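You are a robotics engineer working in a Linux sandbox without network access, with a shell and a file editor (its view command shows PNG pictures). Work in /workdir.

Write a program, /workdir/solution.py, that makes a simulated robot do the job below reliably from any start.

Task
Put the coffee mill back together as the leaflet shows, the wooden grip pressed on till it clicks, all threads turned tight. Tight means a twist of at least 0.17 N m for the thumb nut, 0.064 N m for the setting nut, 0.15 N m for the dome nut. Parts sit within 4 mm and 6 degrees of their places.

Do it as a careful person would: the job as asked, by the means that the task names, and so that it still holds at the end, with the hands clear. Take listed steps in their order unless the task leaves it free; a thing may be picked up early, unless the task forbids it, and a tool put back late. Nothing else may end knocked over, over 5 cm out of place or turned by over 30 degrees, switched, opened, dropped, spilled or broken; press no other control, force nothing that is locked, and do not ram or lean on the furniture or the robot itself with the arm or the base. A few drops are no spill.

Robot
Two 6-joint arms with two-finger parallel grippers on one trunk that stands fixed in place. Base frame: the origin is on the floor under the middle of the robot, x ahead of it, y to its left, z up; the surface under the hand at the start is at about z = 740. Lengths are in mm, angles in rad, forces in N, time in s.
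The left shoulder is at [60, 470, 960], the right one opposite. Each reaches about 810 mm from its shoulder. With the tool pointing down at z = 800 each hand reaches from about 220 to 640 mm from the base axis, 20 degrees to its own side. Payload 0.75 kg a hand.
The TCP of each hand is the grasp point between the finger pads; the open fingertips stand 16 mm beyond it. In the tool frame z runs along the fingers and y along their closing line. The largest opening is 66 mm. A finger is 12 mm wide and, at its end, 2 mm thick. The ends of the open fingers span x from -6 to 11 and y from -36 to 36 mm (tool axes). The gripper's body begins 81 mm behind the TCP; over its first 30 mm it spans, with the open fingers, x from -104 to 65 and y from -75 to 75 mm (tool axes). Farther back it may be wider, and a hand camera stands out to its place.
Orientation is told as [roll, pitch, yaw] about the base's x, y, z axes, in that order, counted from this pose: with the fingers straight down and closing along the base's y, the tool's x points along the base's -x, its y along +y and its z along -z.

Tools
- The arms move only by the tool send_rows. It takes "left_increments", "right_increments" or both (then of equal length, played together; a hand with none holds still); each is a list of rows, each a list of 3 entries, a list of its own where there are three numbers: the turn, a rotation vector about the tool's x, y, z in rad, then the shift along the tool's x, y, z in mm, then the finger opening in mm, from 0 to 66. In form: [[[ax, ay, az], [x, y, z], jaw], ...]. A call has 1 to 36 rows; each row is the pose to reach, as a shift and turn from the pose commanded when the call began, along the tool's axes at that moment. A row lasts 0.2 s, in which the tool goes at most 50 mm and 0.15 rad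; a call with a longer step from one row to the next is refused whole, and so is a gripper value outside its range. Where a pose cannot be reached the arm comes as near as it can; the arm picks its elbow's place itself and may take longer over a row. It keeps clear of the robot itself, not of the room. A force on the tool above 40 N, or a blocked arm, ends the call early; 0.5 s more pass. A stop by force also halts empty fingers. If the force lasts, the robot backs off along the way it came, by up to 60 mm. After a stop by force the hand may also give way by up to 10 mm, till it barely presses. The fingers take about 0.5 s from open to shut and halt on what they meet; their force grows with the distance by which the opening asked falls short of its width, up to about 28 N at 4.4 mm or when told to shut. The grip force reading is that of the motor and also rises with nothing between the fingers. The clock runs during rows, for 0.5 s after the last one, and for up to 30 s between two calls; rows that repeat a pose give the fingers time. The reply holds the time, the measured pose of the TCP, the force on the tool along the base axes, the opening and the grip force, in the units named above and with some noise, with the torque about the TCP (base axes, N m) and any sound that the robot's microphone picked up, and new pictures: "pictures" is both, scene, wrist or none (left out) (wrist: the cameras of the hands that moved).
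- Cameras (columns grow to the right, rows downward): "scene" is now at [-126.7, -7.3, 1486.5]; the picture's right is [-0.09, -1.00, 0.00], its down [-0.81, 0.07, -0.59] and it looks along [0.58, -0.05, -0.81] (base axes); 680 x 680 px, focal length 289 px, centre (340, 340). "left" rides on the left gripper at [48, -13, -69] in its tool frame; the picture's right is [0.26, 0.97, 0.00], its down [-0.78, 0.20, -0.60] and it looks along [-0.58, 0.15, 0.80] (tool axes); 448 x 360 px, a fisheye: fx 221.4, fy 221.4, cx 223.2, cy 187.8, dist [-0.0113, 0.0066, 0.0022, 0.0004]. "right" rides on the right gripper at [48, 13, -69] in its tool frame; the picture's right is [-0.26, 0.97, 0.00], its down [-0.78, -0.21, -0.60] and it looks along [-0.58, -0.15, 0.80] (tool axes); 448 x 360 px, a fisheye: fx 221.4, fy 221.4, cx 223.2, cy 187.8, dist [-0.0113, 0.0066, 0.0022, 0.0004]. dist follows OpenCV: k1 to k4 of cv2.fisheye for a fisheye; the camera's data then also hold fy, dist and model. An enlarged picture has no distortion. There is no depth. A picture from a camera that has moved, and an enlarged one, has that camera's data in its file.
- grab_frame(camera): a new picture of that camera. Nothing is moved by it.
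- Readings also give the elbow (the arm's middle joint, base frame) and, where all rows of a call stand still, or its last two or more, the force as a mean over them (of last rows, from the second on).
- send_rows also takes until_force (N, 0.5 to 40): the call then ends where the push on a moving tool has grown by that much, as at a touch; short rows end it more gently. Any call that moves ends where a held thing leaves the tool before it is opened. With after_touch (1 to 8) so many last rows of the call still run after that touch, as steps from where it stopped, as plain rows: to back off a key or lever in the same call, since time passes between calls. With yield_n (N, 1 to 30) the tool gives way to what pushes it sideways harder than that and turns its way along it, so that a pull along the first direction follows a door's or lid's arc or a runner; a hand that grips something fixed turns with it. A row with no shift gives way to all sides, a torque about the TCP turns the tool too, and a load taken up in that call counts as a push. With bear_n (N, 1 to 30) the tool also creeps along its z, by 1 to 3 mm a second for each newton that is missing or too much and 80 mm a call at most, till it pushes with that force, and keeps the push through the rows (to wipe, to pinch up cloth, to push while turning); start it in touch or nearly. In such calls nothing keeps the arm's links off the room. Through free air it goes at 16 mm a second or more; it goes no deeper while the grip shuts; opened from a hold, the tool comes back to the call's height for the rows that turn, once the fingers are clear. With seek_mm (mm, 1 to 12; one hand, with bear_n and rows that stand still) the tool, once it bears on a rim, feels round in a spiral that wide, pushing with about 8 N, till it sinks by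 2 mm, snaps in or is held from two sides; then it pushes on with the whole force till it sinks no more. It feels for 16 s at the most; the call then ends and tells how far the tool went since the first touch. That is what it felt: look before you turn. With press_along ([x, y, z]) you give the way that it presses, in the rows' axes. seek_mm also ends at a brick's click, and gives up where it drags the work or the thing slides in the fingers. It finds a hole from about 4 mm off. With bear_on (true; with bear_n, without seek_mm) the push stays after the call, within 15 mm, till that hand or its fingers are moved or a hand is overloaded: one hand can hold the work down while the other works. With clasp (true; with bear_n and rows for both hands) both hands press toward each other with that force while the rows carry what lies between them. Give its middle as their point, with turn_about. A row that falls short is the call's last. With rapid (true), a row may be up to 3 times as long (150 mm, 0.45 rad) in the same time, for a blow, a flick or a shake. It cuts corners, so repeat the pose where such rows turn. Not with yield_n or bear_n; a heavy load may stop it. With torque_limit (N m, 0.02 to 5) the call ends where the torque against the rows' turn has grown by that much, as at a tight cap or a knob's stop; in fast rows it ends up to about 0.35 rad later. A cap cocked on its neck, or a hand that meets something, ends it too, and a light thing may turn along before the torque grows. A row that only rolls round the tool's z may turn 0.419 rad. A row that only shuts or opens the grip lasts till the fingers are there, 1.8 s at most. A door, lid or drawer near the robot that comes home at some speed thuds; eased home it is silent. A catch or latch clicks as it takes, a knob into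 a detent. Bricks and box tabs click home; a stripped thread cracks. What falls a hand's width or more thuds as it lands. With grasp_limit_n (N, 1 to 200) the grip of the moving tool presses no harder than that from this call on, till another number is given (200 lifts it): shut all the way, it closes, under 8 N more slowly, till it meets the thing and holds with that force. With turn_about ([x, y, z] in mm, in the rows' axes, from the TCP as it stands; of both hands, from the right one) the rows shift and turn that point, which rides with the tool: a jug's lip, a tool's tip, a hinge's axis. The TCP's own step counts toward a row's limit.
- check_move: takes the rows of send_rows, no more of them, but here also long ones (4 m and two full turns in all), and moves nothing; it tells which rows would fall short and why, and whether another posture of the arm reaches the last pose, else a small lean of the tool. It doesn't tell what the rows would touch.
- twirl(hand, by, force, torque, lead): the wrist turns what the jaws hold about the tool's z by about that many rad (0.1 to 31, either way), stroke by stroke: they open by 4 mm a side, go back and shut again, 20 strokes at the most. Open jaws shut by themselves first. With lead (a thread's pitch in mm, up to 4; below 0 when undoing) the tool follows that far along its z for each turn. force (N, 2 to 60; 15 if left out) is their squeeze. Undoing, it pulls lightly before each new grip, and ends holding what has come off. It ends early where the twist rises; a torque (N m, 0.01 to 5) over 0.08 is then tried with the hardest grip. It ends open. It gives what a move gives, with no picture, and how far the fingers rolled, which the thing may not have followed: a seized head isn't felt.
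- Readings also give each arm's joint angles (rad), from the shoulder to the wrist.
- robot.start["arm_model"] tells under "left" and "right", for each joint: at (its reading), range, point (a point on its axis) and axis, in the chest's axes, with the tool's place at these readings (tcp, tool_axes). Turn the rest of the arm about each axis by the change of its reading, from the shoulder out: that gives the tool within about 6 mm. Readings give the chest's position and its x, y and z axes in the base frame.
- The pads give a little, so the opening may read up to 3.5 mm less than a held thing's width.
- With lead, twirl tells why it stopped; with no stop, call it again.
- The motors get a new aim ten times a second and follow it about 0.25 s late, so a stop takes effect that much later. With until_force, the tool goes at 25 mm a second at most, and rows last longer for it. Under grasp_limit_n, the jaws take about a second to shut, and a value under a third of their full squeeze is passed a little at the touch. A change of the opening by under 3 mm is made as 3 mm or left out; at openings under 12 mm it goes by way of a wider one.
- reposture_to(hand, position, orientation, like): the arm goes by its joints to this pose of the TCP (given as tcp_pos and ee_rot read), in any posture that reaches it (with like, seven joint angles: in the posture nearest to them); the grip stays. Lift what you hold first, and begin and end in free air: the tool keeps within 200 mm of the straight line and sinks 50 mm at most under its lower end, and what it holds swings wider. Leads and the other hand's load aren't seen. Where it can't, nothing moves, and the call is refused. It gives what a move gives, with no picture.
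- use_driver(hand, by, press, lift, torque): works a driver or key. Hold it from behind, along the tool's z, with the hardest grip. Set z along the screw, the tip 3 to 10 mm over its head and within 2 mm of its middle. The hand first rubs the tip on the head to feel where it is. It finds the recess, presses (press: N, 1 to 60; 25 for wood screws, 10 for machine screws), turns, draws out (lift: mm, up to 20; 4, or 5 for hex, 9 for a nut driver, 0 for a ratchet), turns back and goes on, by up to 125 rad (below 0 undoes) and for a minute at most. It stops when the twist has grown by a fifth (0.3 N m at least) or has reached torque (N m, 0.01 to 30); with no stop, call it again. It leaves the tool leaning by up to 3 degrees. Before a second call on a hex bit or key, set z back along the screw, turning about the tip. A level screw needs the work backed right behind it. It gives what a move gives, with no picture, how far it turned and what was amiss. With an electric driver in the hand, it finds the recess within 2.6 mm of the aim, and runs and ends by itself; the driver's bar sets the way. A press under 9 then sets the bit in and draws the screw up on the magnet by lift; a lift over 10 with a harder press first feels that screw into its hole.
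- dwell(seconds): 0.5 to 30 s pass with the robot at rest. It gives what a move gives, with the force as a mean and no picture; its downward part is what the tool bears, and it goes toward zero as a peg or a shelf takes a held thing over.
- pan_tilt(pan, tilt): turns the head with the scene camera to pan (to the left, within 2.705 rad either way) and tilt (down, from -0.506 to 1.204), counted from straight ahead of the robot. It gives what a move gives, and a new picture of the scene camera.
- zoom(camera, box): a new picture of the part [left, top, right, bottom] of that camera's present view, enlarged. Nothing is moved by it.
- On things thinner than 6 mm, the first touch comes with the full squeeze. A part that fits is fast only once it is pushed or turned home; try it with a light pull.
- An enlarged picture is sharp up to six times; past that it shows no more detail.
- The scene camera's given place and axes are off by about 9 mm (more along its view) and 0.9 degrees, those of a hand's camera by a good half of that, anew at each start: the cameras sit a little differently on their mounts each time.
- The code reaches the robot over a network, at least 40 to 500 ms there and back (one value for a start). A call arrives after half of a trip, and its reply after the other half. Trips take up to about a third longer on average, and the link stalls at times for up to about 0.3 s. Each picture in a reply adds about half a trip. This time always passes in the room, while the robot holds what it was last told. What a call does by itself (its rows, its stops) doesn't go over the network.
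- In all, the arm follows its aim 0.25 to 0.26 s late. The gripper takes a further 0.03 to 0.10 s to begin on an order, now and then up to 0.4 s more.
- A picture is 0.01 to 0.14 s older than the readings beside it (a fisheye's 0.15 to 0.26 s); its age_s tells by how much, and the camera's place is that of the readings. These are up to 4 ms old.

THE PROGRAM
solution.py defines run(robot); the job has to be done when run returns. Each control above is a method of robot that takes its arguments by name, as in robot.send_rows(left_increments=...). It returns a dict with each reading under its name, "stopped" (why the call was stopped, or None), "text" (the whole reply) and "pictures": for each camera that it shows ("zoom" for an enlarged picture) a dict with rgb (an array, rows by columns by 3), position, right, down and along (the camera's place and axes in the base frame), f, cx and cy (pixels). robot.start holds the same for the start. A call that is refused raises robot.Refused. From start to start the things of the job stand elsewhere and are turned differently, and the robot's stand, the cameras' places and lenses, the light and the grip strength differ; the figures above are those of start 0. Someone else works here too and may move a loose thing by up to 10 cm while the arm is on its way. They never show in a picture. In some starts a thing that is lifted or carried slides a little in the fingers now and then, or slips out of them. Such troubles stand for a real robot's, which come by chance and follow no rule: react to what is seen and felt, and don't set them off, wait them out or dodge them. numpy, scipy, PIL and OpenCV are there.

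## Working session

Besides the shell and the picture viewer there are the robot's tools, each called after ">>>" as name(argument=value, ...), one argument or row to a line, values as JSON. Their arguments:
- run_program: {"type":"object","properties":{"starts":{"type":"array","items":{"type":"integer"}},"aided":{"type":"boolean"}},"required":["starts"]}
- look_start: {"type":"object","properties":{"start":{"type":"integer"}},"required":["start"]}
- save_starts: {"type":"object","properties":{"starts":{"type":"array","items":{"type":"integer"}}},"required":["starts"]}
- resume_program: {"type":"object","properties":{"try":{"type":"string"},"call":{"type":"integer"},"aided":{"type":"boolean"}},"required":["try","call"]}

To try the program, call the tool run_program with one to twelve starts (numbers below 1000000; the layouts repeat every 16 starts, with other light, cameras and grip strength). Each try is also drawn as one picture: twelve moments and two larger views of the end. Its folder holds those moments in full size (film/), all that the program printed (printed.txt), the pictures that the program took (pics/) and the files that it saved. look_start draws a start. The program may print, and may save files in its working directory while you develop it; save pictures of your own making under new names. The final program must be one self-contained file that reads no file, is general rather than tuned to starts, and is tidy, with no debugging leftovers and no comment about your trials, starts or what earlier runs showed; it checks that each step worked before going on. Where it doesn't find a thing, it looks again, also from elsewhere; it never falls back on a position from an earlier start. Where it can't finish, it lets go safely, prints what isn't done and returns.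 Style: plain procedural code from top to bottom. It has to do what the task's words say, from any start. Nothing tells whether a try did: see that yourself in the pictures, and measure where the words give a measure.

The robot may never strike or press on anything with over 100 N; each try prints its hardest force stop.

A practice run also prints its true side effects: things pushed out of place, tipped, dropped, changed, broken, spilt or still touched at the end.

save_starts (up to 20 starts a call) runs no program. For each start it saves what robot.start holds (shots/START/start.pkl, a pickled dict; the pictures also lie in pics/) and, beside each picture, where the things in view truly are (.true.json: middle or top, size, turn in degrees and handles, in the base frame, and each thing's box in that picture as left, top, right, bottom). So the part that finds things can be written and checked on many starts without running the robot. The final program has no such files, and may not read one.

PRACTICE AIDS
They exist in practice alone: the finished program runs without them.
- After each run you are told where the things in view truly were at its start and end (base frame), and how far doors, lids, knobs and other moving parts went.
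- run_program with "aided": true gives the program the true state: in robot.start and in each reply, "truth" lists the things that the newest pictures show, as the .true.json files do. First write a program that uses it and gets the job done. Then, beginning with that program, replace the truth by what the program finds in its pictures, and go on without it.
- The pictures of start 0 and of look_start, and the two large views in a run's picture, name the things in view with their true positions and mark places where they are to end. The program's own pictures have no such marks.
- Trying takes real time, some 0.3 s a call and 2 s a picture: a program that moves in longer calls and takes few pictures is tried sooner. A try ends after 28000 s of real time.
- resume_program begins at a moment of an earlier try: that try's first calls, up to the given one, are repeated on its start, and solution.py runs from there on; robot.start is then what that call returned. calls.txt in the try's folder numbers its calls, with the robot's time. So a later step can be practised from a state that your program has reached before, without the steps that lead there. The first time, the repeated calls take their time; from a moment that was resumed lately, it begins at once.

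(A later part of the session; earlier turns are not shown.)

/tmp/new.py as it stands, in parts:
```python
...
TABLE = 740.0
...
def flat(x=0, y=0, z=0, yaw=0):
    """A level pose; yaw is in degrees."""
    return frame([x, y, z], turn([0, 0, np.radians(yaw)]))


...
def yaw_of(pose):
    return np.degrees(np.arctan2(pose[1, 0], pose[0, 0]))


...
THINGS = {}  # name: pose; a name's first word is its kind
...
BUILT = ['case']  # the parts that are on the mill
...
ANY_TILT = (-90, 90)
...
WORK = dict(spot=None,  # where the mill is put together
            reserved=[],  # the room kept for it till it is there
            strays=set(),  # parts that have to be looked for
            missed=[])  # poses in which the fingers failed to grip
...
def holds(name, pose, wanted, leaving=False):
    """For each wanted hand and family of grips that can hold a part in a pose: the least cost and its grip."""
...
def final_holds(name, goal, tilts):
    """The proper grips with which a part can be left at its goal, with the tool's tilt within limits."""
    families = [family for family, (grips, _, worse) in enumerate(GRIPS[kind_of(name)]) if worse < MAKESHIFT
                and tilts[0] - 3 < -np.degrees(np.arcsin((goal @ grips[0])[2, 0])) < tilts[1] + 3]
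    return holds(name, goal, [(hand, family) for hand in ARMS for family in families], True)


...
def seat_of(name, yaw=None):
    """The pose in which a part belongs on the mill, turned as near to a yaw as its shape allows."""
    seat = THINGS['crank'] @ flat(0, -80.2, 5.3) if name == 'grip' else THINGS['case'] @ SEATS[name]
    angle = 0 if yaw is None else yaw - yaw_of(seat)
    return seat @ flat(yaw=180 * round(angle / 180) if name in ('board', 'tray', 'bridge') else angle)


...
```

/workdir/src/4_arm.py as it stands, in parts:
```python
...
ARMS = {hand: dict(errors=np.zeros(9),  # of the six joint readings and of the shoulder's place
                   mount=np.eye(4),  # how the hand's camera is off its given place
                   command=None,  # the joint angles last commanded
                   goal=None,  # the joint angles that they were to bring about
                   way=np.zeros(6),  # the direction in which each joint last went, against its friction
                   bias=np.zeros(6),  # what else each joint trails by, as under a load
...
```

>>> run_program(
  starts=[112,113,114,115,124,125,126,127,120,121,122,123],
  aided=true,
)

```text
start 112: the program ran to its end; ended at 2535 s after 1945 calls; force stops 0; side effects: none; picture: runs/067_start112/film.png
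truly, at the start (base frame, mm): mill case middle [587.0, -48.0, 812.0], turned -91.0 degrees; grounds tray middle [486.0, 79.0, 757.0], turned -75.0 degrees; top board middle [670.0, 154.0, 754.0], turned -108.0 degrees; burr ring middle [544.0, -182.0, 752.0], turned -63.0 degrees; burr spindle middle [472.0, -231.0, 797.0], turned -118.0 degrees; red hopper middle [645.0, -235.0, 756.0], turned -97.0 degrees; iron bridge middle [391.0, -112.0, 753.0], turned -98.0 degrees; white spacer middle [524.0, 191.0, 746.0], turned -58.0 degrees; mill crank middle [338.0, -104.0, 761.0], turned -98.0 degrees; brass collar middle [510.0, -338.0, 744.0], turned -81.0 degrees; thumb nut middle [385.0, 69.0, 746.0], turned -109.0 degrees; thumb nut middle [412.0, 189.0, 746.0], turned -99.0 degrees; setting nut middle [578.0, 271.0, 745.0], turned -91.0 degrees; dome nut middle [566.0, -308.0, 749.0], turned -69.0 degrees; wooden grip middle [619.0, -355.0, 759.0], turned -96.0 degrees; bridge rest middle [364.0, -108.0, 745.0], turned -98.0 degrees
truly, at the end (base frame, mm): mill case middle [264.0, 47.0, 812.0], turned 6.0 degrees; grounds tray middle [264.0, 35.0, 767.0], turned 6.0 degrees; top board middle [263.0, 46.0, 829.0], turned -174.0 degrees; burr ring middle [263.0, 46.0, 825.0], turned -165.0 degrees; burr spindle middle [264.0, 47.0, 867.0], turned 162.0 degrees; red hopper middle [262.0, 45.0, 849.0], turned 17.0 degrees; iron bridge middle [264.0, 47.0, 868.0], turned -175.0 degrees; white spacer middle [264.0, 47.0, 877.0], turned -99.0 degrees; mill crank middle [281.0, 12.0, 904.0], turned -64.0 degrees; brass collar middle [264.0, 48.0, 911.0], turned -93.0 degrees; thumb nut middle [314.0, 52.0, 877.0], turned -51.0 degrees; thumb nut middle [214.0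, 43.0, 877.0], turned -161.0 degrees; setting nut middle [264.0, 47.0, 888.0], turned 77.0 degrees; dome nut middle [264.0, 47.0, 925.0], turned -132.0 degrees; wooden grip middle [299.0, -25.0, 919.0], turned -41.0 degrees; blue xylophone bar middle [445.0, 440.0, 745.0], turned -92.0 degrees
Setback: the fingers did not close on the tray as they should.
The mill is together.
calls 1945 cpu 92 MB 286

start 113: the program ran to its end; ended at 3078 s after 1962 calls; force stops 0; side effects: none; picture: runs/067_start113/film.png
truly, at the start (base frame, mm): mill case middle [631.0, -57.0, 812.0], turned -97.0 degrees; grounds tray middle [433.0, 22.0, 757.0], turned -96.0 degrees; top board middle [702.0, 142.0, 754.0], turned -65.0 degrees; burr ring middle [531.0, -198.0, 752.0], turned -88.0 degrees; burr spindle middle [490.0, -138.0, 797.0], turned -92.0 degrees; red hopper middle [648.0, -217.0, 756.0], turned -101.0 degrees; iron bridge middle [417.0, -140.0, 753.0], turned -99.0 degrees; white spacer middle [492.0, 95.0, 746.0], turned -60.0 degrees; mill crank middle [364.0, -131.0, 761.0], turned -99.0 degrees; brass collar middle [462.0, -251.0, 744.0], turned -98.0 degrees; thumb nut middle [400.0, 142.0, 746.0], turned -90.0 degrees; thumb nut middle [506.0, 246.0, 746.0], turned -57.0 degrees; setting nut middle [610.0, 271.0, 745.0], turned -105.0 degrees; dome nut middle [552.0, -293.0, 749.0], turned -67.0 degrees; wooden grip middle [643.0, -317.0, 759.0], turned -92.0 degrees; bridge rest middle [391.0, -136.0, 745.0], turned -99.0 degrees
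truly, at the end (base frame, mm): mill case middle [270.0, 0.0, 812.0], turned 3.0 degrees; grounds tray middle [270.0, -13.0, 767.0], turned 3.0 degrees; top board middle [270.0, 0.0, 829.0], turned 4.0 degrees; burr ring middle [269.0, 0.0, 825.0], turned -131.0 degrees; burr spindle middle [269.0, 1.0, 867.0], turned -162.0 degrees; red hopper middle [270.0, -1.0, 849.0], turned -56.0 degrees; iron bridge middle [269.0, 0.0, 868.0], turned -176.0 degrees; white spacer middle [270.0, 0.0, 877.0], turned -98.0 degrees; mill crank middle [286.0, -34.0, 904.0], turned -65.0 degrees; brass collar middle [269.0, 1.0, 911.0], turned -143.0 degrees; thumb nut middle [320.0, 2.0, 877.0], turned -129.0 degrees; thumb nut middle [220.0, -3.0, 877.0], turned -101.0 degrees; setting nut middle [269.0, 1.0, 888.0], turned 123.0 degrees; dome nut middle [269.0, 1.0, 925.0], turned -134.0 degrees; wooden grip middle [303.0, -71.0, 918.0], turned -37.0 degrees; blue xylophone bar middle [445.0, 440.0, 745.0], turned -92.0 degrees
The mill is together.
calls 1962 cpu 61 MB 286

start 114: the program ran to its end; ended at 2676 s after 1929 calls; force stops 0; side effects: none; picture: runs/067_start114/film.png
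truly, at the start (base frame, mm): mill case middle [613.0, -55.0, 812.0], turned -96.0 degrees; grounds tray middle [397.0, 10.0, 757.0], turned -90.0 degrees; top board middle [652.0, 161.0, 754.0], turned -74.0 degrees; burr ring middle [575.0, -182.0, 752.0], turned -120.0 degrees; burr spindle middle [554.0, -264.0, 797.0], turned -82.0 degrees; red hopper middle [676.0, -207.0, 756.0], turned -84.0 degrees; iron bridge middle [498.0, -115.0, 753.0], turned -96.0 degrees; white spacer middle [551.0, 168.0, 746.0], turned -92.0 degrees; mill crank middle [444.0, -109.0, 761.0], turned -96.0 degrees; brass collar middle [466.0, -366.0, 744.0], turned -89.0 degrees; thumb nut middle [426.0, 77.0, 746.0], turned -59.0 degrees; thumb nut middle [331.0, 108.0, 746.0], turned -122.0 degrees; setting nut middle [552.0, 273.0, 745.0], turned -106.0 degrees; dome nut middle [445.0, -201.0, 749.0], turned -108.0 degrees; wooden grip middle [578.0, -353.0, 759.0], turned -110.0 degrees; bridge rest middle [471.0, -112.0, 745.0], turned -96.0 degrees
truly, at the end (base frame, mm): mill case middle [237.0, 32.0, 812.0], turned 0.0 degrees; grounds tray middle [238.0, 18.0, 767.0], turned 0.0 degrees; top board middle [236.0, 31.0, 829.0], turned 180.0 degrees; burr ring middle [236.0, 31.0, 825.0], turned -153.0 degrees; burr spindle middle [236.0, 32.0, 867.0], turned 176.0 degrees; red hopper middle [236.0, 29.0, 849.0], turned -50.0 degrees; iron bridge middle [237.0, 31.0, 868.0], turned -180.0 degrees; white spacer middle [237.0, 32.0, 877.0], turned -136.0 degrees; mill crank middle [253.0, -4.0, 904.0], turned -65.0 degrees; brass collar middle [236.0, 32.0, 911.0], turned -121.0 degrees; thumb nut middle [187.0, 32.0, 877.0], turned -107.0 degrees; thumb nut middle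 [287.0, 32.0, 877.0], turned -8.0 degrees; setting nut middle [236.0, 32.0, 888.0], turned 76.0 degrees; dome nut middle [236.0, 32.0, 925.0], turned 125.0 degrees; wooden grip middle [270.0, -41.0, 919.0], turned -73.0 degrees; blue xylophone bar middle [445.0, 440.0, 745.0], turned -92.0 degrees
The mill is together.
calls 1929 cpu 72 MB 286

start 115: the program ran to its end; ended at 2927 s after 1978 calls; force stops 0; side effects: none; picture: runs/067_start115/film.png
truly, at the start (base frame, mm): mill case middle [645.0, -57.0, 812.0], turned -100.0 degrees; grounds tray middle [484.0, 92.0, 757.0], turned -81.0 degrees; top board middle [660.0, 106.0, 754.0], turned -85.0 degrees; burr ring middle [574.0, -188.0, 752.0], turned -89.0 degrees; burr spindle middle [578.0, -248.0, 797.0], turned -74.0 degrees; red hopper middle [672.0, -226.0, 756.0], turned -94.0 degrees; iron bridge middle [492.0, -148.0, 753.0], turned -62.0 degrees; white spacer middle [524.0, 161.0, 746.0], turned -100.0 degrees; mill crank middle [444.0, -173.0, 761.0], turned -62.0 degrees; brass collar middle [414.0, -328.0, 744.0], turned -66.0 degrees; thumb nut middle [588.0, 244.0, 746.0], turned -98.0 degrees; thumb nut middle [429.0, 261.0, 746.0], turned -58.0 degrees; setting nut middle [526.0, 249.0, 745.0], turned -71.0 degrees; dome nut middle [568.0, -348.0, 749.0], turned -77.0 degrees; wooden grip middle [577.0, -298.0, 759.0], turned -69.0 degrees; bridge rest middle [468.0, -161.0, 745.0], turned -62.0 degrees
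truly, at the end (base frame, mm): mill case middle [272.0, 14.0, 812.0], turned 8.0 degrees; grounds tray middle [272.0, 2.0, 767.0], turned 8.0 degrees; top board middle [272.0, 15.0, 829.0], turned -173.0 degrees; burr ring middle [271.0, 15.0, 825.0], turned -8.0 degrees; burr spindle middle [271.0, 15.0, 867.0], turned -133.0 degrees; red hopper middle [271.0, 14.0, 849.0], turned -27.0 degrees; iron bridge middle [271.0, 15.0, 868.0], turned -173.0 degrees; white spacer middle [271.0, 15.0, 877.0], turned -143.0 degrees; mill crank middle [287.0, -20.0, 904.0], turned -66.0 degrees; brass collar middle [271.0, 16.0, 911.0], turned -113.0 degrees; thumb nut middle [222.0, 8.0, 877.0], turned -151.0 degrees; thumb nut middle [321.0, 21.0, 877.0], turned -121.0 degrees; setting nut middle [271.0, 15.0, 888.0], turned 170.0 degrees; dome nut middle [271.0, 15.0, 925.0], turned 133.0 degrees; wooden grip middle [303.0, -58.0, 919.0], turned -31.0 degrees; blue xylophone bar middle [445.0, 440.0, 745.0], turned -92.0 degrees
The mill is together.
calls 1978 cpu 62 MB 286

start 124: the program ran to its end; ended at 3313 s after 2684 calls; force stops 0; side effects: none; picture: runs/067_start124/film.png
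truly, at the start (base frame, mm): mill case middle [645.0, -52.0, 812.0], turned -80.0 degrees; grounds tray middle [410.0, 35.0, 757.0], turned -56.0 degrees; top board middle [692.0, 124.0, 754.0], turned -82.0 degrees; burr ring middle [580.0, -210.0, 752.0], turned -63.0 degrees; burr spindle middle [542.0, -276.0, 797.0], turned -98.0 degrees; red hopper middle [678.0, -190.0, 756.0], turned -92.0 degrees; iron bridge middle [490.0, -159.0, 753.0], turned -95.0 degrees; white spacer middle [528.0, 121.0, 746.0], turned -86.0 degrees; mill crank middle [437.0, -154.0, 761.0], turned -95.0 degrees; brass collar middle [516.0, -356.0, 744.0], turned -99.0 degrees; thumb nut middle [561.0, 176.0, 746.0], turned -94.0 degrees; thumb nut middle [380.0, 164.0, 746.0], turned -91.0 degrees; setting nut middle [534.0, 273.0, 745.0], turned -93.0 degrees; dome nut middle [571.0, -349.0, 749.0], turned -95.0 degrees; wooden grip middle [620.0, -285.0, 759.0], turned -108.0 degrees; bridge rest middle [463.0, -157.0, 745.0], turned -95.0 degrees
truly, at the end (base frame, mm): mill case middle [260.0, 15.0, 812.0], turned 1.0 degrees; grounds tray middle [261.0, 2.0, 767.0], turned 1.0 degrees; top board middle [261.0, 15.0, 829.0], turned -179.0 degrees; burr ring middle [262.0, 15.0, 825.0], turned 100.0 degrees; burr spindle middle [262.0, 15.0, 867.0], turned -124.0 degrees; red hopper middle [263.0, 15.0, 849.0], turned -44.0 degrees; iron bridge middle [261.0, 15.0, 868.0], turned -179.0 degrees; white spacer middle [261.0, 15.0, 877.0], turned -174.0 degrees; mill crank middle [280.0, -19.0, 904.0], turned -62.0 degrees; brass collar middle [262.0, 15.0, 911.0], turned -109.0 degrees; thumb nut middle [210.0, 14.0, 877.0], turned -179.0 degrees; thumb nut middle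 [310.0, 16.0, 877.0], turned -128.0 degrees; setting nut middle [262.0, 15.0, 888.0], turned -176.0 degrees; dome nut middle [262.0, 15.0, 925.0], turned -176.0 degrees; wooden grip middle [299.0, -56.0, 918.0], turned -68.0 degrees; blue xylophone bar middle [445.0, 440.0, 745.0], turned -92.0 degrees
Setback: the crank does not go onto the spindle.
The mill is together.
calls 2684 cpu 96 MB 286

start 125: the program ran to its end; ended at 2713 s after 1880 calls; force stops 0; side effects: none; picture: runs/067_start125/film.png
truly, at the start (base frame, mm): mill case middle [570.0, -51.0, 812.0], turned -103.0 degrees; grounds tray middle [519.0, 76.0, 757.0], turned -87.0 degrees; top board middle [687.0, 135.0, 754.0], turned -65.0 degrees; burr ring middle [566.0, -176.0, 752.0], turned -87.0 degrees; burr spindle middle [529.0, -248.0, 797.0], turned -77.0 degrees; red hopper middle [667.0, -222.0, 756.0], turned -71.0 degrees; iron bridge middle [420.0, -151.0, 753.0], turned -67.0 degrees; white spacer middle [557.0, 154.0, 746.0], turned -106.0 degrees; mill crank middle [370.0, -172.0, 761.0], turned -67.0 degrees; brass collar middle [543.0, -291.0, 744.0], turned -79.0 degrees; thumb nut middle [561.0, 227.0, 746.0], turned -61.0 degrees; thumb nut middle [379.0, 190.0, 746.0], turned -91.0 degrees; setting nut middle [506.0, 236.0, 745.0], turned -110.0 degrees; dome nut middle [587.0, -330.0, 749.0], turned -102.0 degrees; wooden grip middle [633.0, -323.0, 759.0], turned -83.0 degrees; bridge rest middle [395.0, -162.0, 745.0], turned -67.0 degrees
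truly, at the end (base frame, mm): mill case middle [245.0, 24.0, 812.0], turned -4.0 degrees; grounds tray middle [244.0, 11.0, 767.0], turned -4.0 degrees; top board middle [244.0, 24.0, 829.0], turned 176.0 degrees; burr ring middle [244.0, 24.0, 825.0], turned 87.0 degrees; burr spindle middle [245.0, 24.0, 867.0], turned -131.0 degrees; red hopper middle [243.0, 23.0, 849.0], turned -32.0 degrees; iron bridge middle [244.0, 24.0, 868.0], turned 176.0 degrees; white spacer middle [245.0, 24.0, 877.0], turned -159.0 degrees; mill crank middle [261.0, -11.0, 904.0], turned -65.0 degrees; brass collar middle [244.0, 24.0, 911.0], turned -121.0 degrees; thumb nut middle [195.0, 28.0, 877.0], turned -143.0 degrees; thumb nut middle [295.0, 21.0, 877.0], turned -135.0 degrees; setting nut middle [245.0, 24.0, 888.0], turned 121.0 degrees; dome nut middle [245.0, 24.0, 925.0], turned -173.0 degrees; wooden grip middle [278.0, -49.0, 919.0], turned -30.0 degrees; blue xylophone bar middle [445.0, 440.0, 745.0], turned -92.0 degrees
The mill is together.
calls 1880 cpu 74 MB 286

start 126: the program ran to its end; ended at 2568 s after 1980 calls; force stops 0; side effects: none; picture: runs/067_start126/film.png
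truly, at the start (base frame, mm): mill case middle [651.0, -39.0, 812.0], turned -86.0 degrees; grounds tray middle [498.0, 39.0, 757.0], turned -84.0 degrees; top board middle [696.0, 151.0, 754.0], turned -122.0 degrees; burr ring middle [572.0, -187.0, 752.0], turned -92.0 degrees; burr spindle middle [527.0, -268.0, 797.0], turned -115.0 degrees; red hopper middle [665.0, -230.0, 756.0], turned -104.0 degrees; iron bridge middle [500.0, -144.0, 753.0], turned -93.0 degrees; white spacer middle [388.0, 99.0, 746.0], turned -64.0 degrees; mill crank middle [446.0, -141.0, 761.0], turned -93.0 degrees; brass collar middle [465.0, -352.0, 744.0], turned -92.0 degrees; thumb nut middle [537.0, 115.0, 746.0], turned -123.0 degrees; thumb nut middle [461.0, 175.0, 746.0], turned -103.0 degrees; setting nut middle [531.0, 251.0, 745.0], turned -112.0 degrees; dome nut middle [578.0, -332.0, 749.0], turned -126.0 degrees; wooden grip middle [704.0, -348.0, 759.0], turned -76.0 degrees; bridge rest middle [473.0, -143.0, 745.0], turned -93.0 degrees
truly, at the end (base frame, mm): mill case middle [253.0, 14.0, 812.0], turned -4.0 degrees; grounds tray middle [253.0, 0.0, 767.0], turned -4.0 degrees; top board middle [253.0, 13.0, 829.0], turned 176.0 degrees; burr ring middle [254.0, 12.0, 825.0], turned -98.0 degrees; burr spindle middle [253.0, 13.0, 867.0], turned 127.0 degrees; red hopper middle [254.0, 10.0, 849.0], turned -66.0 degrees; iron bridge middle [254.0, 13.0, 868.0], turned 176.0 degrees; white spacer middle [254.0, 13.0, 877.0], turned -119.0 degrees; mill crank middle [271.0, -21.0, 904.0], turned -63.0 degrees; brass collar middle [253.0, 14.0, 911.0], turned -108.0 degrees; thumb nut middle [203.0, 17.0, 877.0], turned 153.0 degrees; thumb nut middle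 [303.0, 10.0, 877.0], turned -93.0 degrees; setting nut middle [253.0, 13.0, 888.0], turned 58.0 degrees; dome nut middle [253.0, 13.0, 925.0], turned 152.0 degrees; wooden grip middle [290.0, -58.0, 919.0], turned -24.0 degrees; blue xylophone bar middle [445.0, 440.0, 745.0], turned -92.0 degrees
The mill is together.
calls 1980 cpu 71 MB 286

start 127: the program ran to its end; ended at 3150 s after 2184 calls; force stops 0; side effects: none; picture: runs/067_start127/film.png
truly, at the start (base frame, mm): mill case middle [617.0, -62.0, 812.0], turned -82.0 degrees; grounds tray middle [442.0, 9.0, 757.0], turned -113.0 degrees; top board middle [687.0, 150.0, 754.0], turned -61.0 degrees; burr ring middle [575.0, -175.0, 752.0], turned -90.0 degrees; burr spindle middle [554.0, -241.0, 797.0], turned -116.0 degrees; red hopper middle [670.0, -235.0, 756.0], turned -88.0 degrees; iron bridge middle [453.0, -232.0, 753.0], turned -103.0 degrees; white spacer middle [485.0, 194.0, 746.0], turned -97.0 degrees; mill crank middle [400.0, -219.0, 761.0], turned -103.0 degrees; brass collar middle [347.0, -253.0, 744.0], turned -97.0 degrees; thumb nut middle [364.0, 103.0, 746.0], turned -90.0 degrees; thumb nut middle [399.0, 149.0, 746.0], turned -72.0 degrees; setting nut middle [542.0, 208.0, 745.0], turned -64.0 degrees; dome nut middle [514.0, -297.0, 749.0], turned -80.0 degrees; wooden grip middle [686.0, -319.0, 759.0], turned -93.0 degrees; bridge rest middle [426.0, -226.0, 745.0], turned -103.0 degrees
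truly, at the end (base frame, mm): mill case middle [273.0, 10.0, 812.0], turned 8.0 degrees; grounds tray middle [274.0, -2.0, 767.0], turned 8.0 degrees; top board middle [272.0, 9.0, 829.0], turned 8.0 degrees; burr ring middle [272.0, 8.0, 825.0], turned 143.0 degrees; burr spindle middle [272.0, 9.0, 867.0], turned -155.0 degrees; red hopper middle [270.0, 7.0, 849.0], turned -47.0 degrees; iron bridge middle [273.0, 9.0, 868.0], turned -172.0 degrees; white spacer middle [273.0, 9.0, 877.0], turned -143.0 degrees; mill crank middle [290.0, -26.0, 904.0], turned -63.0 degrees; brass collar middle [272.0, 9.0, 911.0], turned -148.0 degrees; thumb nut middle [322.0, 17.0, 877.0], turned -21.0 degrees; thumb nut middle [223.0, 4.0, 877.0], turned -132.0 degrees; setting nut middle [272.0, 9.0, 888.0], turned 174.0 degrees; dome nut middle [272.0, 9.0, 925.0], turned 171.0 degrees; wooden grip middle [308.0, -62.0, 919.0], turned -39.0 degrees; blue xylophone bar middle [445.0, 440.0, 745.0], turned -92.0 degrees
Setback: no hand can bring the board to its place.
Setback: the fingers did not close on the board as they should.
The mill is together.
calls 2184 cpu 96 MB 286

start 120: the program ran to its end; ended at 3290 s after 2009 calls; force stops 0; side effects: none; picture: runs/067_start120/film.png
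truly, at the start (base frame, mm): mill case middle [578.0, -54.0, 812.0], turned -97.0 degrees; grounds tray middle [472.0, 68.0, 757.0], turned -96.0 degrees; top board middle [646.0, 149.0, 754.0], turned -73.0 degrees; burr ring middle [573.0, -178.0, 752.0], turned -86.0 degrees; burr spindle middle [595.0, -263.0, 797.0], turned -79.0 degrees; red hopper middle [675.0, -202.0, 756.0], turned -89.0 degrees; iron bridge middle [497.0, -220.0, 753.0], turned -112.0 degrees; white spacer middle [472.0, 163.0, 746.0], turned -63.0 degrees; mill crank middle [448.0, -199.0, 761.0], turned -112.0 degrees; brass collar middle [589.0, -382.0, 744.0], turned -82.0 degrees; thumb nut middle [394.0, 150.0, 746.0], turned -121.0 degrees; thumb nut middle [433.0, 222.0, 746.0], turned -109.0 degrees; setting nut middle [610.0, 268.0, 745.0], turned -80.0 degrees; dome nut middle [419.0, -307.0, 749.0], turned -114.0 degrees; wooden grip middle [517.0, -325.0, 759.0], turned -93.0 degrees; bridge rest middle [472.0, -210.0, 745.0], turned -112.0 degrees
truly, at the end (base frame, mm): mill case middle [274.0, 3.0, 812.0], turned 0.0 degrees; grounds tray middle [273.0, -9.0, 767.0], turned 0.0 degrees; top board middle [273.0, 4.0, 829.0], turned -180.0 degrees; burr ring middle [274.0, 3.0, 825.0], turned -23.0 degrees; burr spindle middle [274.0, 4.0, 867.0], turned -138.0 degrees; red hopper middle [273.0, 4.0, 849.0], turned -43.0 degrees; iron bridge middle [273.0, 3.0, 868.0], turned -179.0 degrees; white spacer middle [274.0, 3.0, 877.0], turned -103.0 degrees; mill crank middle [291.0, -32.0, 904.0], turned -64.0 degrees; brass collar middle [274.0, 4.0, 911.0], turned -148.0 degrees; thumb nut middle [224.0, 3.0, 877.0], turned 176.0 degrees; thumb nut middle [324.0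, 4.0, 877.0], turned -164.0 degrees; setting nut middle [274.0, 4.0, 888.0], turned 119.0 degrees; dome nut middle [274.0, 4.0, 925.0], turned 126.0 degrees; wooden grip middle [308.0, -68.0, 919.0], turned -51.0 degrees; blue xylophone bar middle [445.0, 440.0, 745.0], turned -92.0 degrees
The mill is together.
calls 2009 cpu 62 MB 286

start 121: the program ran to its end; ended at 3032 s after 2177 calls; force stops 0; side effects: none; picture: runs/067_start121/film.png
truly, at the start (base frame, mm): mill case middle [648.0, -47.0, 812.0], turned -96.0 degrees; grounds tray middle [482.0, 36.0, 757.0], turned -108.0 degrees; top board middle [643.0, 123.0, 754.0], turned -80.0 degrees; burr ring middle [573.0, -170.0, 752.0], turned -111.0 degrees; burr spindle middle [566.0, -247.0, 797.0], turned -126.0 degrees; red hopper middle [679.0, -197.0, 756.0], turned -91.0 degrees; iron bridge middle [411.0, -118.0, 753.0], turned -78.0 degrees; white spacer middle [441.0, 122.0, 746.0], turned -88.0 degrees; mill crank middle [358.0, -128.0, 761.0], turned -78.0 degrees; brass collar middle [517.0, -272.0, 744.0], turned -97.0 degrees; thumb nut middle [371.0, 39.0, 746.0], turned -59.0 degrees; thumb nut middle [438.0, 173.0, 746.0], turned -93.0 degrees; setting nut middle [540.0, 234.0, 745.0], turned -55.0 degrees; dome nut middle [446.0, -229.0, 749.0], turned -98.0 degrees; wooden grip middle [543.0, -333.0, 759.0], turned -68.0 degrees; bridge rest middle [385.0, -123.0, 745.0], turned -78.0 degrees
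truly, at the end (base frame, mm): mill case middle [284.0, 19.0, 812.0], turned 4.0 degrees; grounds tray middle [283.0, 7.0, 767.0], turned 4.0 degrees; top board middle [283.0, 19.0, 829.0], turned -177.0 degrees; burr ring middle [283.0, 20.0, 825.0], turned -126.0 degrees; burr spindle middle [284.0, 20.0, 867.0], turned 70.0 degrees; red hopper middle [282.0, 20.0, 849.0], turned 18.0 degrees; iron bridge middle [283.0, 19.0, 868.0], turned 3.0 degrees; white spacer middle [284.0, 20.0, 877.0], turned -109.0 degrees; mill crank middle [307.0, -12.0, 904.0], turned -55.0 degrees; brass collar middle [284.0, 20.0, 911.0], turned -147.0 degrees; thumb nut middle [234.0, 16.0, 877.0], turned -134.0 degrees; thumb nut middle [334.0, 23.0, 877.0], turned -114.0 degrees; setting nut middle [284.0, 20.0, 888.0], turned -142.0 degrees; dome nut middle [284.0, 20.0, 925.0], turned -172.0 degrees; wooden grip middle [331.0, -45.0, 919.0], turned -34.0 degrees; blue xylophone bar middle [445.0, 440.0, 745.0], turned -92.0 degrees
Setback: the ring has tipped in the fingers.
Setback: stopped in row 6 (right hand): the held thing left the tool; the commanded pose is now the measured one.
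Setback: stopped in row 5 (left hand): the held thing left the tool; the commanded pose is now the measured one.
The mill is together.
calls 2177 cpu 179 MB 312

start 122: the program ran to its end; ended at 2597 s after 1913 calls; force stops 0; side effects: none; picture: runs/067_start122/film.png
truly, at the start (base frame, mm): mill case middle [625.0, -56.0, 812.0], turned -96.0 degrees; grounds tray middle [400.0, -29.0, 757.0], turned -77.0 degrees; top board middle [680.0, 160.0, 754.0], turned -70.0 degrees; burr ring middle [573.0, -211.0, 752.0], turned -76.0 degrees; burr spindle middle [502.0, -219.0, 797.0], turned -106.0 degrees; red hopper middle [669.0, -239.0, 756.0], turned -92.0 degrees; iron bridge middle [422.0, -189.0, 753.0], turned -115.0 degrees; white spacer middle [483.0, 168.0, 746.0], turned -109.0 degrees; mill crank middle [374.0, -165.0, 761.0], turned -115.0 degrees; brass collar middle [482.0, -323.0, 744.0], turned -109.0 degrees; thumb nut middle [477.0, 92.0, 746.0], turned -67.0 degrees; thumb nut middle [466.0, 263.0, 746.0], turned -88.0 degrees; setting nut middle [533.0, 255.0, 745.0], turned -84.0 degrees; dome nut middle [605.0, -363.0, 749.0], turned -63.0 degrees; wooden grip middle [658.0, -339.0, 759.0], turned -89.0 degrees; bridge rest middle [398.0, -177.0, 745.0], turned -115.0 degrees
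truly, at the end (base frame, mm): mill case middle [266.0, 15.0, 812.0], turned 5.0 degrees; grounds tray middle [266.0, 2.0, 767.0], turned 5.0 degrees; top board middle [265.0, 15.0, 829.0], turned -175.0 degrees; burr ring middle [265.0, 15.0, 825.0], turned -176.0 degrees; burr spindle middle [266.0, 15.0, 867.0], turned -162.0 degrees; red hopper middle [264.0, 15.0, 849.0], turned -56.0 degrees; iron bridge middle [266.0, 15.0, 868.0], turned -174.0 degrees; white spacer middle [266.0, 16.0, 877.0], turned -144.0 degrees; mill crank middle [283.0, -20.0, 904.0], turned -65.0 degrees; brass collar middle [266.0, 16.0, 911.0], turned -139.0 degrees; thumb nut middle [316.0, 19.0, 877.0], turned -95.0 degrees; thumb nut middle [216.0, 11.0, 877.0], turned -171.0 degrees; setting nut middle [266.0, 15.0, 888.0], turned 174.0 degrees; dome nut middle [266.0, 15.0, 925.0], turned -136.0 degrees; wooden grip middle [300.0, -57.0, 919.0], turned -49.0 degrees; blue xylophone bar middle [445.0, 440.0, 745.0], turned -92.0 degrees
The mill is together.
calls 1913 cpu 88 MB 286

start 123: the program ran to its end; ended at 2867 s after 1877 calls; force stops 0; side effects: none; picture: runs/067_start123/film.png
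truly, at the start (base frame, mm): mill case middle [617.0, -64.0, 812.0], turned -90.0 degrees; grounds tray middle [438.0, 64.0, 757.0], turned -65.0 degrees; top board middle [685.0, 107.0, 754.0], turned -120.0 degrees; burr ring middle [579.0, -222.0, 752.0], turned -75.0 degrees; burr spindle middle [517.0, -133.0, 797.0], turned -85.0 degrees; red hopper middle [682.0, -190.0, 756.0], turned -93.0 degrees; iron bridge middle [453.0, -163.0, 753.0], turned -67.0 degrees; white spacer middle [468.0, 162.0, 746.0], turned -106.0 degrees; mill crank middle [403.0, -184.0, 761.0], turned -67.0 degrees; brass collar middle [339.0, -269.0, 744.0], turned -102.0 degrees; thumb nut middle [509.0, 241.0, 746.0], turned -84.0 degrees; thumb nut middle [410.0, 191.0, 746.0], turned -87.0 degrees; setting nut middle [621.0, 253.0, 745.0], turned -110.0 degrees; dome nut middle [458.0, -271.0, 749.0], turned -57.0 degrees; wooden grip middle [636.0, -304.0, 759.0], turned -116.0 degrees; bridge rest middle [428.0, -174.0, 745.0], turned -67.0 degrees
truly, at the end (base frame, mm): mill case middle [246.0, 25.0, 812.0], turned -1.0 degrees; grounds tray middle [247.0, 11.0, 767.0], turned -1.0 degrees; top board middle [246.0, 24.0, 829.0], turned 179.0 degrees; burr ring middle [245.0, 24.0, 825.0], turned -60.0 degrees; burr spindle middle [246.0, 25.0, 867.0], turned -109.0 degrees; red hopper middle [246.0, 24.0, 849.0], turned -54.0 degrees; iron bridge middle [245.0, 25.0, 868.0], turned 179.0 degrees; white spacer middle [246.0, 25.0, 877.0], turned -125.0 degrees; mill crank middle [263.0, -10.0, 904.0], turned -64.0 degrees; brass collar middle [246.0, 25.0, 911.0], turned -124.0 degrees; thumb nut middle [196.0, 25.0, 877.0], turned -152.0 degrees; thumb nut middle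 [296.0, 24.0, 877.0], turned -129.0 degrees; setting nut middle [246.0, 25.0, 888.0], turned 131.0 degrees; dome nut middle [246.0, 25.0, 925.0], turned -135.0 degrees; wooden grip middle [281.0, -47.0, 918.0], turned -60.0 degrees; blue xylophone bar middle [445.0, 440.0, 745.0], turned -92.0 degrees
The mill is together.
calls 1877 cpu 60 MB 286
```

```bash
cd /workdir && cp -r src backup/src_k; python3 dev/tight2.py '067*'; grep -n MISHAP runs/067_*/log.txt | cut -c1-170
```

```text
112  -25   27   27   27 |  -31   47   47   47 |  -76   -8   -8   -8 |  117  116  116
113  -25   43   43   43 |  -52   45   45   44 |  -88   -8   -7   -8 |  126   50   50
114  -26   37   37   37 |  -53   47   46   46 |  -91   -7   -7   -6 |  116   40   39
115  -31   39   39   39 |  -12   40   40   39 |  -78   -6   -6   -6 |  142   17   16
120  -28   49   49   48 |  -48   65   65   65 | -100   -7   -6   -7 |  133   80   80
121  -15   27   28   27 |  -57   48   48   48 |  -89   -4   -5   -4 |  111   76   76
122  -32   40   40   40 |  -15   56   56   56 |  -75   -8   -9   -8 |  126   20   21
123  -36   37   37   37 |  -44   61   61   61 |  -99   -8   -8   -8 |   91  331  332
124  -31   39   38   38 |  -23   65   64   64 |  -91   -8   -8   -8 |  135   28   28
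125  -12   41   41   41 |  -39   50   49   49 |  -96   -9   -9   -9 |  108   26   26
126  -55   28   28   28 |  -57   53   53   52 |  -81   -6   -6   -6 |  104  329  330
127  -24   29   29   29 |  -38   51   50   50 |  -85   -6   -6   -6 |  149  140  139
runs/067_start112/log.txt:75:[185 266s] MISHAP the fingers did not close on the tray as they should
runs/067_start121/log.txt:135:[300 463s] MISHAP the ring has tipped in the fingers
runs/067_start121/log.txt:628:[1474 1937s] MISHAP stopped in row 6 (right hand): the held thing left the tool; the commanded pose is now the measured one
runs/067_start121/log.txt:655:[1543 2089s] MISHAP stopped in row 5 (left hand): the held thing left the tool; the commanded pose is now the measured one
runs/067_start124/log.txt:1003:[2166 2613s] MISHAP the crank does not go onto the spindle
runs/067_start127/log.txt:190:[446 655s] MISHAP no hand can bring the board to its place
runs/067_start127/log.txt:195:[470 696s] MISHAP the fingers did not close on the board as they should
```

```bash
cd /workdir && awk '/step 2 /{f=1} /step 3 /{f=0} f' runs/067_start127/log.txt | grep -v -E "^ +[xyzF] |NEWS|    \. " | cut -c1-200 | head -70
```

```text
[137 241s] ======== step 2 top board cpu 22
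[137 241s] put_aside board
[140 256s] locate left True 0.89/112 moved [ 1.  -1.   0.5] board [688.4 145.9 750.2] y28 ERR[ 1.4 -4.1 -0.1] dy-0.7 t0.0/0
[151 269s] glide True -1.2 at0 [ 0.  -0.  -0.4] end [ 0.  -0.  -0.4  2.5]
[152 271s] take left board [649.4 131.1 770.7] az-62/t44 miss [ 0.5 -0.2  0.4 -0.4 -0.5  0.3] w 39.9
[154 273s] load 0.85/128 [-0.8  1.  -1.   0.7  1.5 -0.2] board [687.8 146.9 787.4] y28 ERR[ 0.8 -4.2  0.1] dy-0.8 t1.1/0
[165 288s] glide False 1 
[165 288s] let_go [541.9  42.2 760.8] az-60/t46 w 39.9
[169 294s] locate left True 0.85/105 moved [-0.2  0.4  0.6] board [582.2  58.8 740.6] y30 ERR[-0.8 -3.2  0.3] dy-0.9 t0.0/0
[169 294s] put_aside board
[171 299s] locate left True 0.92/122 moved [0.9 0.3 0.5] board [583.1  59.1 741.1] y30 ERR[ 0.1 -2.9  0.8] dy-0.9 t0.0/0
[184 314s] glide True -1.2 at0 [ 1.2 -0.4  0.8] end [ 1.2 -0.4  0.8  1.5]
[186 317s] take left board [545.1  41.2 761.3] az-60/t36 miss [ 0.4 -0.7  0.9 -0.3 -0.7  0.3] w 39.9
[188 319s] load 0.87/134 [-1.   1.1 -0.9  0.   1.3 -0.3] board [582.   58.6 781.6] y30 ERR[-0.  -3.4  1.3] dy-0.1 t0.6/0
[201 334s] glide False 1 
[201 334s] let_go [542.9  41.1 761.3] az-60/t38 w 39.9
[205 341s] locate left True 0.90/121 moved [-0.1  1.1  0.7] board [581.7  59.3 740.7] y30 ERR[-0.3 -2.7  0.4] dy-0.4 t0.0/0
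[205 341s] put_aside board
[207 345s] locate left True 0.93/128 moved [ 0.5 -0.8  0.5] board [582.3  58.5 741.2] y30 ERR[ 0.3 -3.5  0.9] dy-0.3 t0.0/0
[220 361s] glide True -1.2 at0 [ 0.1 -0.5  0.9] end [ 0.1 -0.5  0.9  2.3]
[224 366s] take left board [544.9  41.2 760.8] az-61/t36 miss [ 0.6  0.2  1.5 -0.1 -1.2  0.3] w 39.9
[226 368s] load 0.84/130 [-1.1  0.5 -1.1  0.1  2.2 -0.1] board [582.4  59.5 781.5] y29 ERR[ 0.5 -3.6  1.2] dy-0.7 t1.3/0
[237 381s] glide False 1 
[237 381s] let_go [545.4  42.1 760.3] az-59/t39 w 39.9
[241 387s] locate left True 0.87/119 moved [1.1 1.  1.2] board [585.4  60.1 741.2] y31 ERR[-0.6 -2.9  0.9] dy-0.3 t0.0/0
[241 387s] put_aside board
[243 392s] locate left True 0.88/120 moved [0.3 0.1 0. ] board [585.7  60.2 741.2] y31 ERR[-0.3 -2.8  0.9] dy-0.1 t0.0/0
[256 407s] glide True -1.2 at0 [ 1.9 -0.4  0.9] end [ 1.9 -0.4  0.9  1.3]
[260 411s] take left board [547.9  40.9 761.1] az-58/t36 miss [-0.1 -1.1  1.6  0.1 -1.4 -1.3] w 39.9
[262 414s] load 0.86/130 [-0.3  1.  -1.4 -0.2  2.   1.3] board [584.7  59.4 779.2] y31 ERR[-0.2 -3.6  0.9] dy-1.0 t0.6/0
[272 427s] glide False 1 
[272 427s] let_go [545.2  42.2 760.7] az-59/t38 w 39.9
[276 433s] locate left True 0.90/120 moved [-0.7  2.2  0.4] board [582.4  62.3 740.4] y31 ERR[-0.6 -1.7  0.1] dy-0.5 t0.0/0
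[276 433s] put_aside board
[278 437s] locate left True 0.81/188 moved [ 1.1 -1.1  0.9] board [583.5  61.2 741.4] y31 ERR[ 0.5 -2.8  1.1] dy-0.3 t0.0/0
[288 450s] glide True -1.2 at0 [ 1.2 -1.4  1.1] end [ 1.2 -1.4  1.1  1.2]
[292 455s] take left board [548.   40.8 760.4] az-59/t25 miss [-0.3  0.2  2.1 -0.  -0.6  0.2] w 39.9
[294 457s] load 0.86/142 [-0.4  1.1 -2.4  0.1  1.3 -0.2] board [587.2  60.1 783.1] y31 ERR[ 0.2 -2.9  1.8] dy-0.1 t0.3/1
[305 470s] glide False 1 
[305 470s] let_go [543.7  39.1 760.2] az-61/t26 w 39.9
[309 476s] locate left True 0.76/195 moved [0.6 0.7 1.4] board [582.3  59.2 741.4] y29 ERR[ 0.3 -2.8  1.1] dy-0.6 t0.0/0
[309 476s] put_aside board
[311 481s] locate left True 0.89/121 moved [-0.1 -0.4 -0.4] board [582.3  58.8 741. ] y29 ERR[ 0.3 -3.2  0.7] dy-0.5 t0.0/0
[320 492s] glide True -1.2 at0 [ 0.1 -0.4  1.1] end [ 0.1 -0.4  1.1  2.6]
[324 497s] take left board [544.4  42.4 762.4] az-61/t35 miss [ 0.2  0.2 -0.4  0.1 -0.   0.7] w 39.9
[326 500s] load 0.84/134 [-1.1  1.1 -0.2 -0.   0.7 -0.4] board [583.3  61.3 778.5] y30 ERR[ 0.3 -3.7  1.2] dy-0.3 t0.8/0
[337 512s] glide False 1 
[337 512s] let_go [543.5  41.2 762. ] az-61/t37 w 39.9
[341 519s] locate left True 0.90/122 moved [1.  0.6 1.2] board [584.3  58.2 741.2] y30 ERR[ 0.3 -2.8  0.9] dy-0.2 t0.0/0
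[341 519s] put_aside board
[343 523s] locate left True 0.89/121 moved [-0.  -0.1 -0.1] board [584.3  58.1 741. ] y30 ERR[ 0.3 -2.9  0.7] dy-0.2 t0.0/0
[355 538s] glide True -1.2 at0 [ 0.5 -0.8  0.9] end [ 0.5 -0.8  0.9  1.5]
[359 542s] take left board [546.7  41.7 760.8] az-61/t35 miss [ 1.3  0.4  0.8 -0.3 -0.4  0.9] w 39.9
[361 544s] load 0.83/134 [-2.4  1.2 -0.9  0.1  0.9 -1. ] board [585.4  58.1 781.9] y30 ERR[ 0.4 -3.9  1.6] dy-0.3 t0.6/0
[373 558s] glide False 1 
[373 558s] let_go [542.4  41.3 760.4] az-61/t37 w 39.9
[377 564s] locate left True 0.94/119 moved [-0.1  1.6  1. ] board [582.1  58.8 741. ] y30 ERR[ 0.1 -2.2  0.7] dy-0.3 t0.0/0
[377 564s] put_aside board
[379 568s] locate left True 0.87/122 moved [ 0.5 -0.5  0.1] board [582.6  58.4 741.1] y30 ERR[ 0.6 -2.6  0.8] dy-0.3 t0.0/0
[392 584s] glide True -1.2 at0 [ 1.  -0.9  0.3] end [ 1.  -0.9  0.3  1.1]
[396 589s] take left board [546.   41.3 760.5] az-60/t36 miss [ 0.6  1.   1.8 -0.3 -1.4  0.4] w 39.9
[398 592s] load 0.80/131 [-0.9  0.9 -1.9  0.2  2.2 -0.4] board [584.7  59.2 779.2] y30 ERR[-0.3 -2.9  0.9] dy-0.3 t0.6/0
[409 605s] glide False 1 
[409 605s] let_go [544.6  40.6 760.3] az-60/t38 w 39.9
[413 612s] locate left True 0.89/118 moved [0.4 0.9 1. ] board [583.5  58.9 741. ] y30 ERR[-0.5 -3.1  0.7] dy-0.4 t0.0/0
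[413 612s] put_aside board
[415 615s] locate left True 0.89/128 moved [ 0.3 -0.4  0.2] board [583.8  58.5 741.2] y30 ERR[-0.2 -3.5  0.9] dy-0.4 t0.0/0
[426 628s] glide True -1.2 at0 [ 1.6 -0.3  0.7] end [ 1.6 -0.3  0.7  1.7]
[430 633s] take left board [545.1  40.9 759.8] az-60/t36 miss [ 1.4 -1.1  2.1 -0.  -0.7 -0.5] w 40.3
[432 636s] load 0.85/133 [-1.6  1.1 -2.2 -0.2  1.4  0.7] board [582.8  59.6 778.7] y29 ERR[-0.2 -3.5  1.4] dy-0.6 t1.1/0
```

```bash
cd /workdir && awk '/step 2 /{f=1} /step 3 /{f=0} f' runs/067_start127/log.txt | grep -v -E "^ +[xyzF] |NEWS|    \. " | cut -c1-170 | tail -22; cat > /tmp/t1.py <<'E'
exec(open('/workdir/dev/lib.py').read())
def load(f):
    S=pickle.loads(pickle.load(open(f,'rb'))['before']) if '/v' in f else pickle.load(open(f,'rb'))
    THINGS.clear(); THINGS.update(S['THINGS']); BUILT[:]=S['BUILT']; WORK.update(S['WORK'])
    for h in ARMS: ARMS[h].update(S['ARMS'][h])
for f in ['/workdir/runs/067_start127/state2.pkl']+glob.glob('/workdir/runs/067_start127/v0171*'):
    load(f); goal=seat_of('board'); print(f,'case',THINGS['case'][:3,3],yaw_of(THINGS['case']))
    placing=final_holds('board',goal,ANY_TILT)
    d=lambda T:f"az{np.degrees(np.arctan2(T[1,1],T[0,1]))-90:.0f}/t{-np.degrees(np.arcsin(T[2,0])):.0f}"
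    print(' placing',[(k,round(c),d(goal@g)) for k,(c,g) in placing.items()])
    for p in (THINGS['board'],flat(580,60,TABLE,30)):
        print(' taking',p[:3,3],[(k,round(c),d(p@g)) for k,(c,g) in holds('board',p,placing).items()])
print({n:THINGS[n][:2,3].round() for n in THINGS}); print(ARMS['left']['errors'],ARMS['right']['errors'])
E
python3 /tmp/t1.py
```

```text
[442 648s] let_go [544.9  41.6 759.7] az-59/t38 w 40.3
[446 655s] locate left True 0.88/119 moved [0.1 1.3 0.7] board [583.8  60.4 740.7] y30 ERR[-0.2 -2.6  0.4] dy-0.8 t0.0/0
[446 655s] MISHAP no hand can bring the board to its place
[453 668s] ======== step 2 top board cpu 45
[453 668s] put_aside board
[455 675s] locate left True 0.81/196 moved [ 1.  -0.6 -0.6] board [584.8  59.8 740.2] y30 ERR[ 0.8 -3.2 -0.1] dy-0.6 t0.0/0
[467 690s] glide True -1.2 at0 [-0.1  0.5  0.5] end [-0.1  0.5  0.5  1.9]
[470 696s] MISHAP the fingers did not close on the board as they should
[470 696s] take left board [550.1  40.3 813.5] az-59/t24 miss [-22.3   1.4 -47.6  -0.2  -0.4  -0.2] w 55.4
[480 710s] SEARCH 3 2 0.95 board [622.6 -18.8 740. ] y28 ERR[-1.4 -2.8 -0.3] dy-0.7 t0.0/0
[484 725s] EXAMINE True board [622.5 -20.2 741.9] y28 ERR[-1.5 -4.2  1.6] dy-1.0 t0.0/0 | 0:216+227 0:229+213 0:215+227 0:228+213
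[484 725s] ======== step 2 top board cpu 54
[487 743s] mill [ 0.2 -0.9 -0.1 -0.3  0.2 -0.3] cas 0.79/237
[488 743s] mill [-0.   0.3  0.2  0.1 -0.2 -0.2] cas 0.60/418
[490 749s] locate right True 0.90/146 moved [ 1.8  1.2 -0.6] board [624.3 -19.1 741.3] y28 ERR[ 0.3 -3.1  1. ] dy-0.6 t0.0/0
[501 763s] glide True -1.2 at0 [ 0.5 -0.3  0.9] end [ 0.5 -0.3  0.9  1.6]
[505 767s] take right board [640.9 -57.1 762. ] az29/t45 miss [-1.1 -0.2  1.4  0.5 -1.7 -0.7] w 39.9
[508 776s] load 0.87/123 [ 2.3  0.5 -2.1 -0.3  1.5  0.6] board [263.1  -3.7 910.5] y96 ERR[-0.9 -0.6  0.2] dy-0.4 t1.8/2
[525 793s] glide True 4 at0 [ 0.2  0.5 -1.1] end [ 0.5  0.9 -4.3  1.4]
[552 818s] glide True 56.0 at0 [  0.1   0.5 -32.8] end [ -0.5   0.4 -57.9   2.7]
[552 818s] let_go [303.    3.3 847.1] az96/t46 w 39.9
[556 824s] mill [ 0.1  0.4 -0.7 -0.  -0.   0.6] cas 0.88/107 boa 0.91/174
/workdir/runs/067_start127/state2.pkl case [261.71   1.64 740.32] 96.34091751256302
 placing [(('left', 0), 24, 'az6/t-0'), (('left', 1), 22, 'az6/t-0'), (('left', 2), 28, 'az6/t12'), (('left', 3), 28, 'az6/t12'), (('left', 14), 31, 'az-174/t-12'), (('left', 15), 30, 'az6/t-12'), (('left', 24), 19, 'az-84/t0'), (('left', 25), 19, 'az-84/t0'), (('left', 26), 21, 'az-84/t12'), (('left', 27), 20, 'az-84/t12'), (('left', 28), 23, 'az-84/t24'), (('left', 29), 23, 'az-84/t24'), (('left', 30), 29, 'az-84/t35'), (('left', 32), 36, 'az-84/t43'), (('left', 34), 43, 'az-84/t50'), (('left', 36), 106, 'az-84/t56'), (('left', 39), 19, 'az-84/t-12'), (('left', 41), 29, 'az-264/t-24'), (('left', 43), 32, 'az-264/t-35'), (('left', 45), 36, 'az-264/t-43'), (('left', 47), 39, 'az-264/t-50'), (('right', 0), 21, 'az6/t-0'), (('right', 1), 21, 'az6/t-0'), (('right', 2), 28, 'az6/t12'), (('right', 3), 27, 'az6/t12'), (('right', 14), 28, 'az6/t-12'),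 (('right', 15), 32, 'az-174/t-12'), (('right', 24), 19, 'az-264/t-0'), (('right', 25), 20, 'az-264/t-0'), (('right', 26), 21, 'az-264/t12'), (('right', 27), 21, 'az-264/t12'), (('right', 28), 24, 'az-264/t24'), (('right', 29), 25, 'az-264/t24'), (('right', 30), 30, 'az-264/t35'), (('right', 31), 29, 'az-264/t35'), (('right', 32), 38, 'az-264/t43'), (('right', 33), 34, 'az-264/t43'), (('right', 34), 48, 'az-264/t50'), (('right', 35), 39, 'az-264/t50'), (('right', 36), 113, 'az-264/t56'), (('right', 37), 102, 'az-264/t56'), (('right', 38), 20, 'az-264/t-12'), (('right', 39), 27, 'az-84/t-12'), (('right', 40), 28, 'az-84/t-24'), (('right', 41), 28, 'az-84/t-24'), (('right', 42), 31, 'az-84/t-35'), (('right', 43), 32, 'az-84/t-35'), (('right', 44), 33, 'az-84/t-43'), (('right', 45), 37, 'az-84/t-43'), (('right', 46), 36, 'az-84/t-50'), (('right', 47), 44, 'az-84/t-50')]
 taking [687.37 146.9  749.71] []
 taking [580.  60. 740.] []
/workdir/runs/067_start127/v0171_loc_board.pkl case [261.71   1.64 740.32] 96.34091751256302
 placing [(('left', 0), 24, 'az6/t-0'), (('left', 1), 22, 'az6/t-0'), (('left', 2), 28, 'az6/t12'), (('left', 3), 28, 'az6/t12'), (('left', 14), 31, 'az-174/t-12'), (('left', 15), 30, 'az6/t-12'), (('left', 24), 19, 'az-84/t0'), (('left', 25), 19, 'az-84/t0'), (('left', 26), 21, 'az-84/t12'), (('left', 27), 20, 'az-84/t12'), (('left', 28), 23, 'az-84/t24'), (('left', 29), 23, 'az-84/t24'), (('left', 30), 29, 'az-84/t35'), (('left', 32), 36, 'az-84/t43'), (('left', 34), 43, 'az-84/t50'), (('left', 36), 106, 'az-84/t56'), (('left', 39), 19, 'az-84/t-12'), (('left', 41), 29, 'az-264/t-24'), (('left', 43), 32, 'az-264/t-35'), (('left', 45), 36, 'az-264/t-43'), (('left', 47), 39, 'az-264/t-50'), (('right', 0), 21, 'az6/t-0'), (('right', 1), 21, 'az6/t-0'), (('right',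 2), 28, 'az6/t12'), (('right', 3), 27, 'az6/t12'), (('right', 14), 28, 'az6/t-12'), (('right', 15), 32, 'az-174/t-12'), (('right', 24), 19, 'az-264/t-0'), (('right', 25), 20, 'az-264/t-0'), (('right', 26), 21, 'az-264/t12'), (('right', 27), 21, 'az-264/t12'), (('right', 28), 24, 'az-264/t24'), (('right', 29), 25, 'az-264/t24'), (('right', 30), 30, 'az-264/t35'), (('right', 31), 29, 'az-264/t35'), (('right', 32), 38, 'az-264/t43'), (('right', 33), 34, 'az-264/t43'), (('right', 34), 48, 'az-264/t50'), (('right', 35), 39, 'az-264/t50'), (('right', 36), 113, 'az-264/t56'), (('right', 37), 102, 'az-264/t56'), (('right', 38), 20, 'az-264/t-12'), (('right', 39), 27, 'az-84/t-12'), (('right', 40), 28, 'az-84/t-24'), (('right', 41), 28, 'az-84/t-24'), (('right', 42), 31, 'az-84/t-35'), (('right', 43), 32, 'az-84/t-35'), (('right', 44), 33, 'az-84/t-43'), (('right', 45), 37, 'az-84/t-43'), (('right', 46), 36, 'az-84/t-50'), (('right', 47), 44, 'az-84/t-50')]
 taking [582.22  58.84 740.62] []
 taking [580.  60. 740.] []
{'case': array([262.,   2.]), 'board': array([582.,  59.]), 'tray': array([441.,   7.]), 'hopper': array([ 667., -239.]), 'ring': array([ 572., -178.]), 'bridge': array([ 450., -234.]), 'crank': array([ 407., -183.]), 'spindle': array([ 551., -244.]), 'setting': array([543., 206.]), 'thumb': array([319., 182.]), 'dome': array([ 511., -299.]), 'grip': array([ 682., -323.]), 'spacer': array([485., 193.]), 'collar': array([441., -99.]), 'thumb 2': array([399., 148.]), 'rest': array([687., 147.]), 'rest 2': array([ 424., -228.])}
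[-0.01 -0.    0.01  0.02 -0.04 -0.01 -3.17 -0.61  0.11] [-0.01  0.   -0.01  0.02  0.05  0.05  3.17  0.61 -0.55]
```

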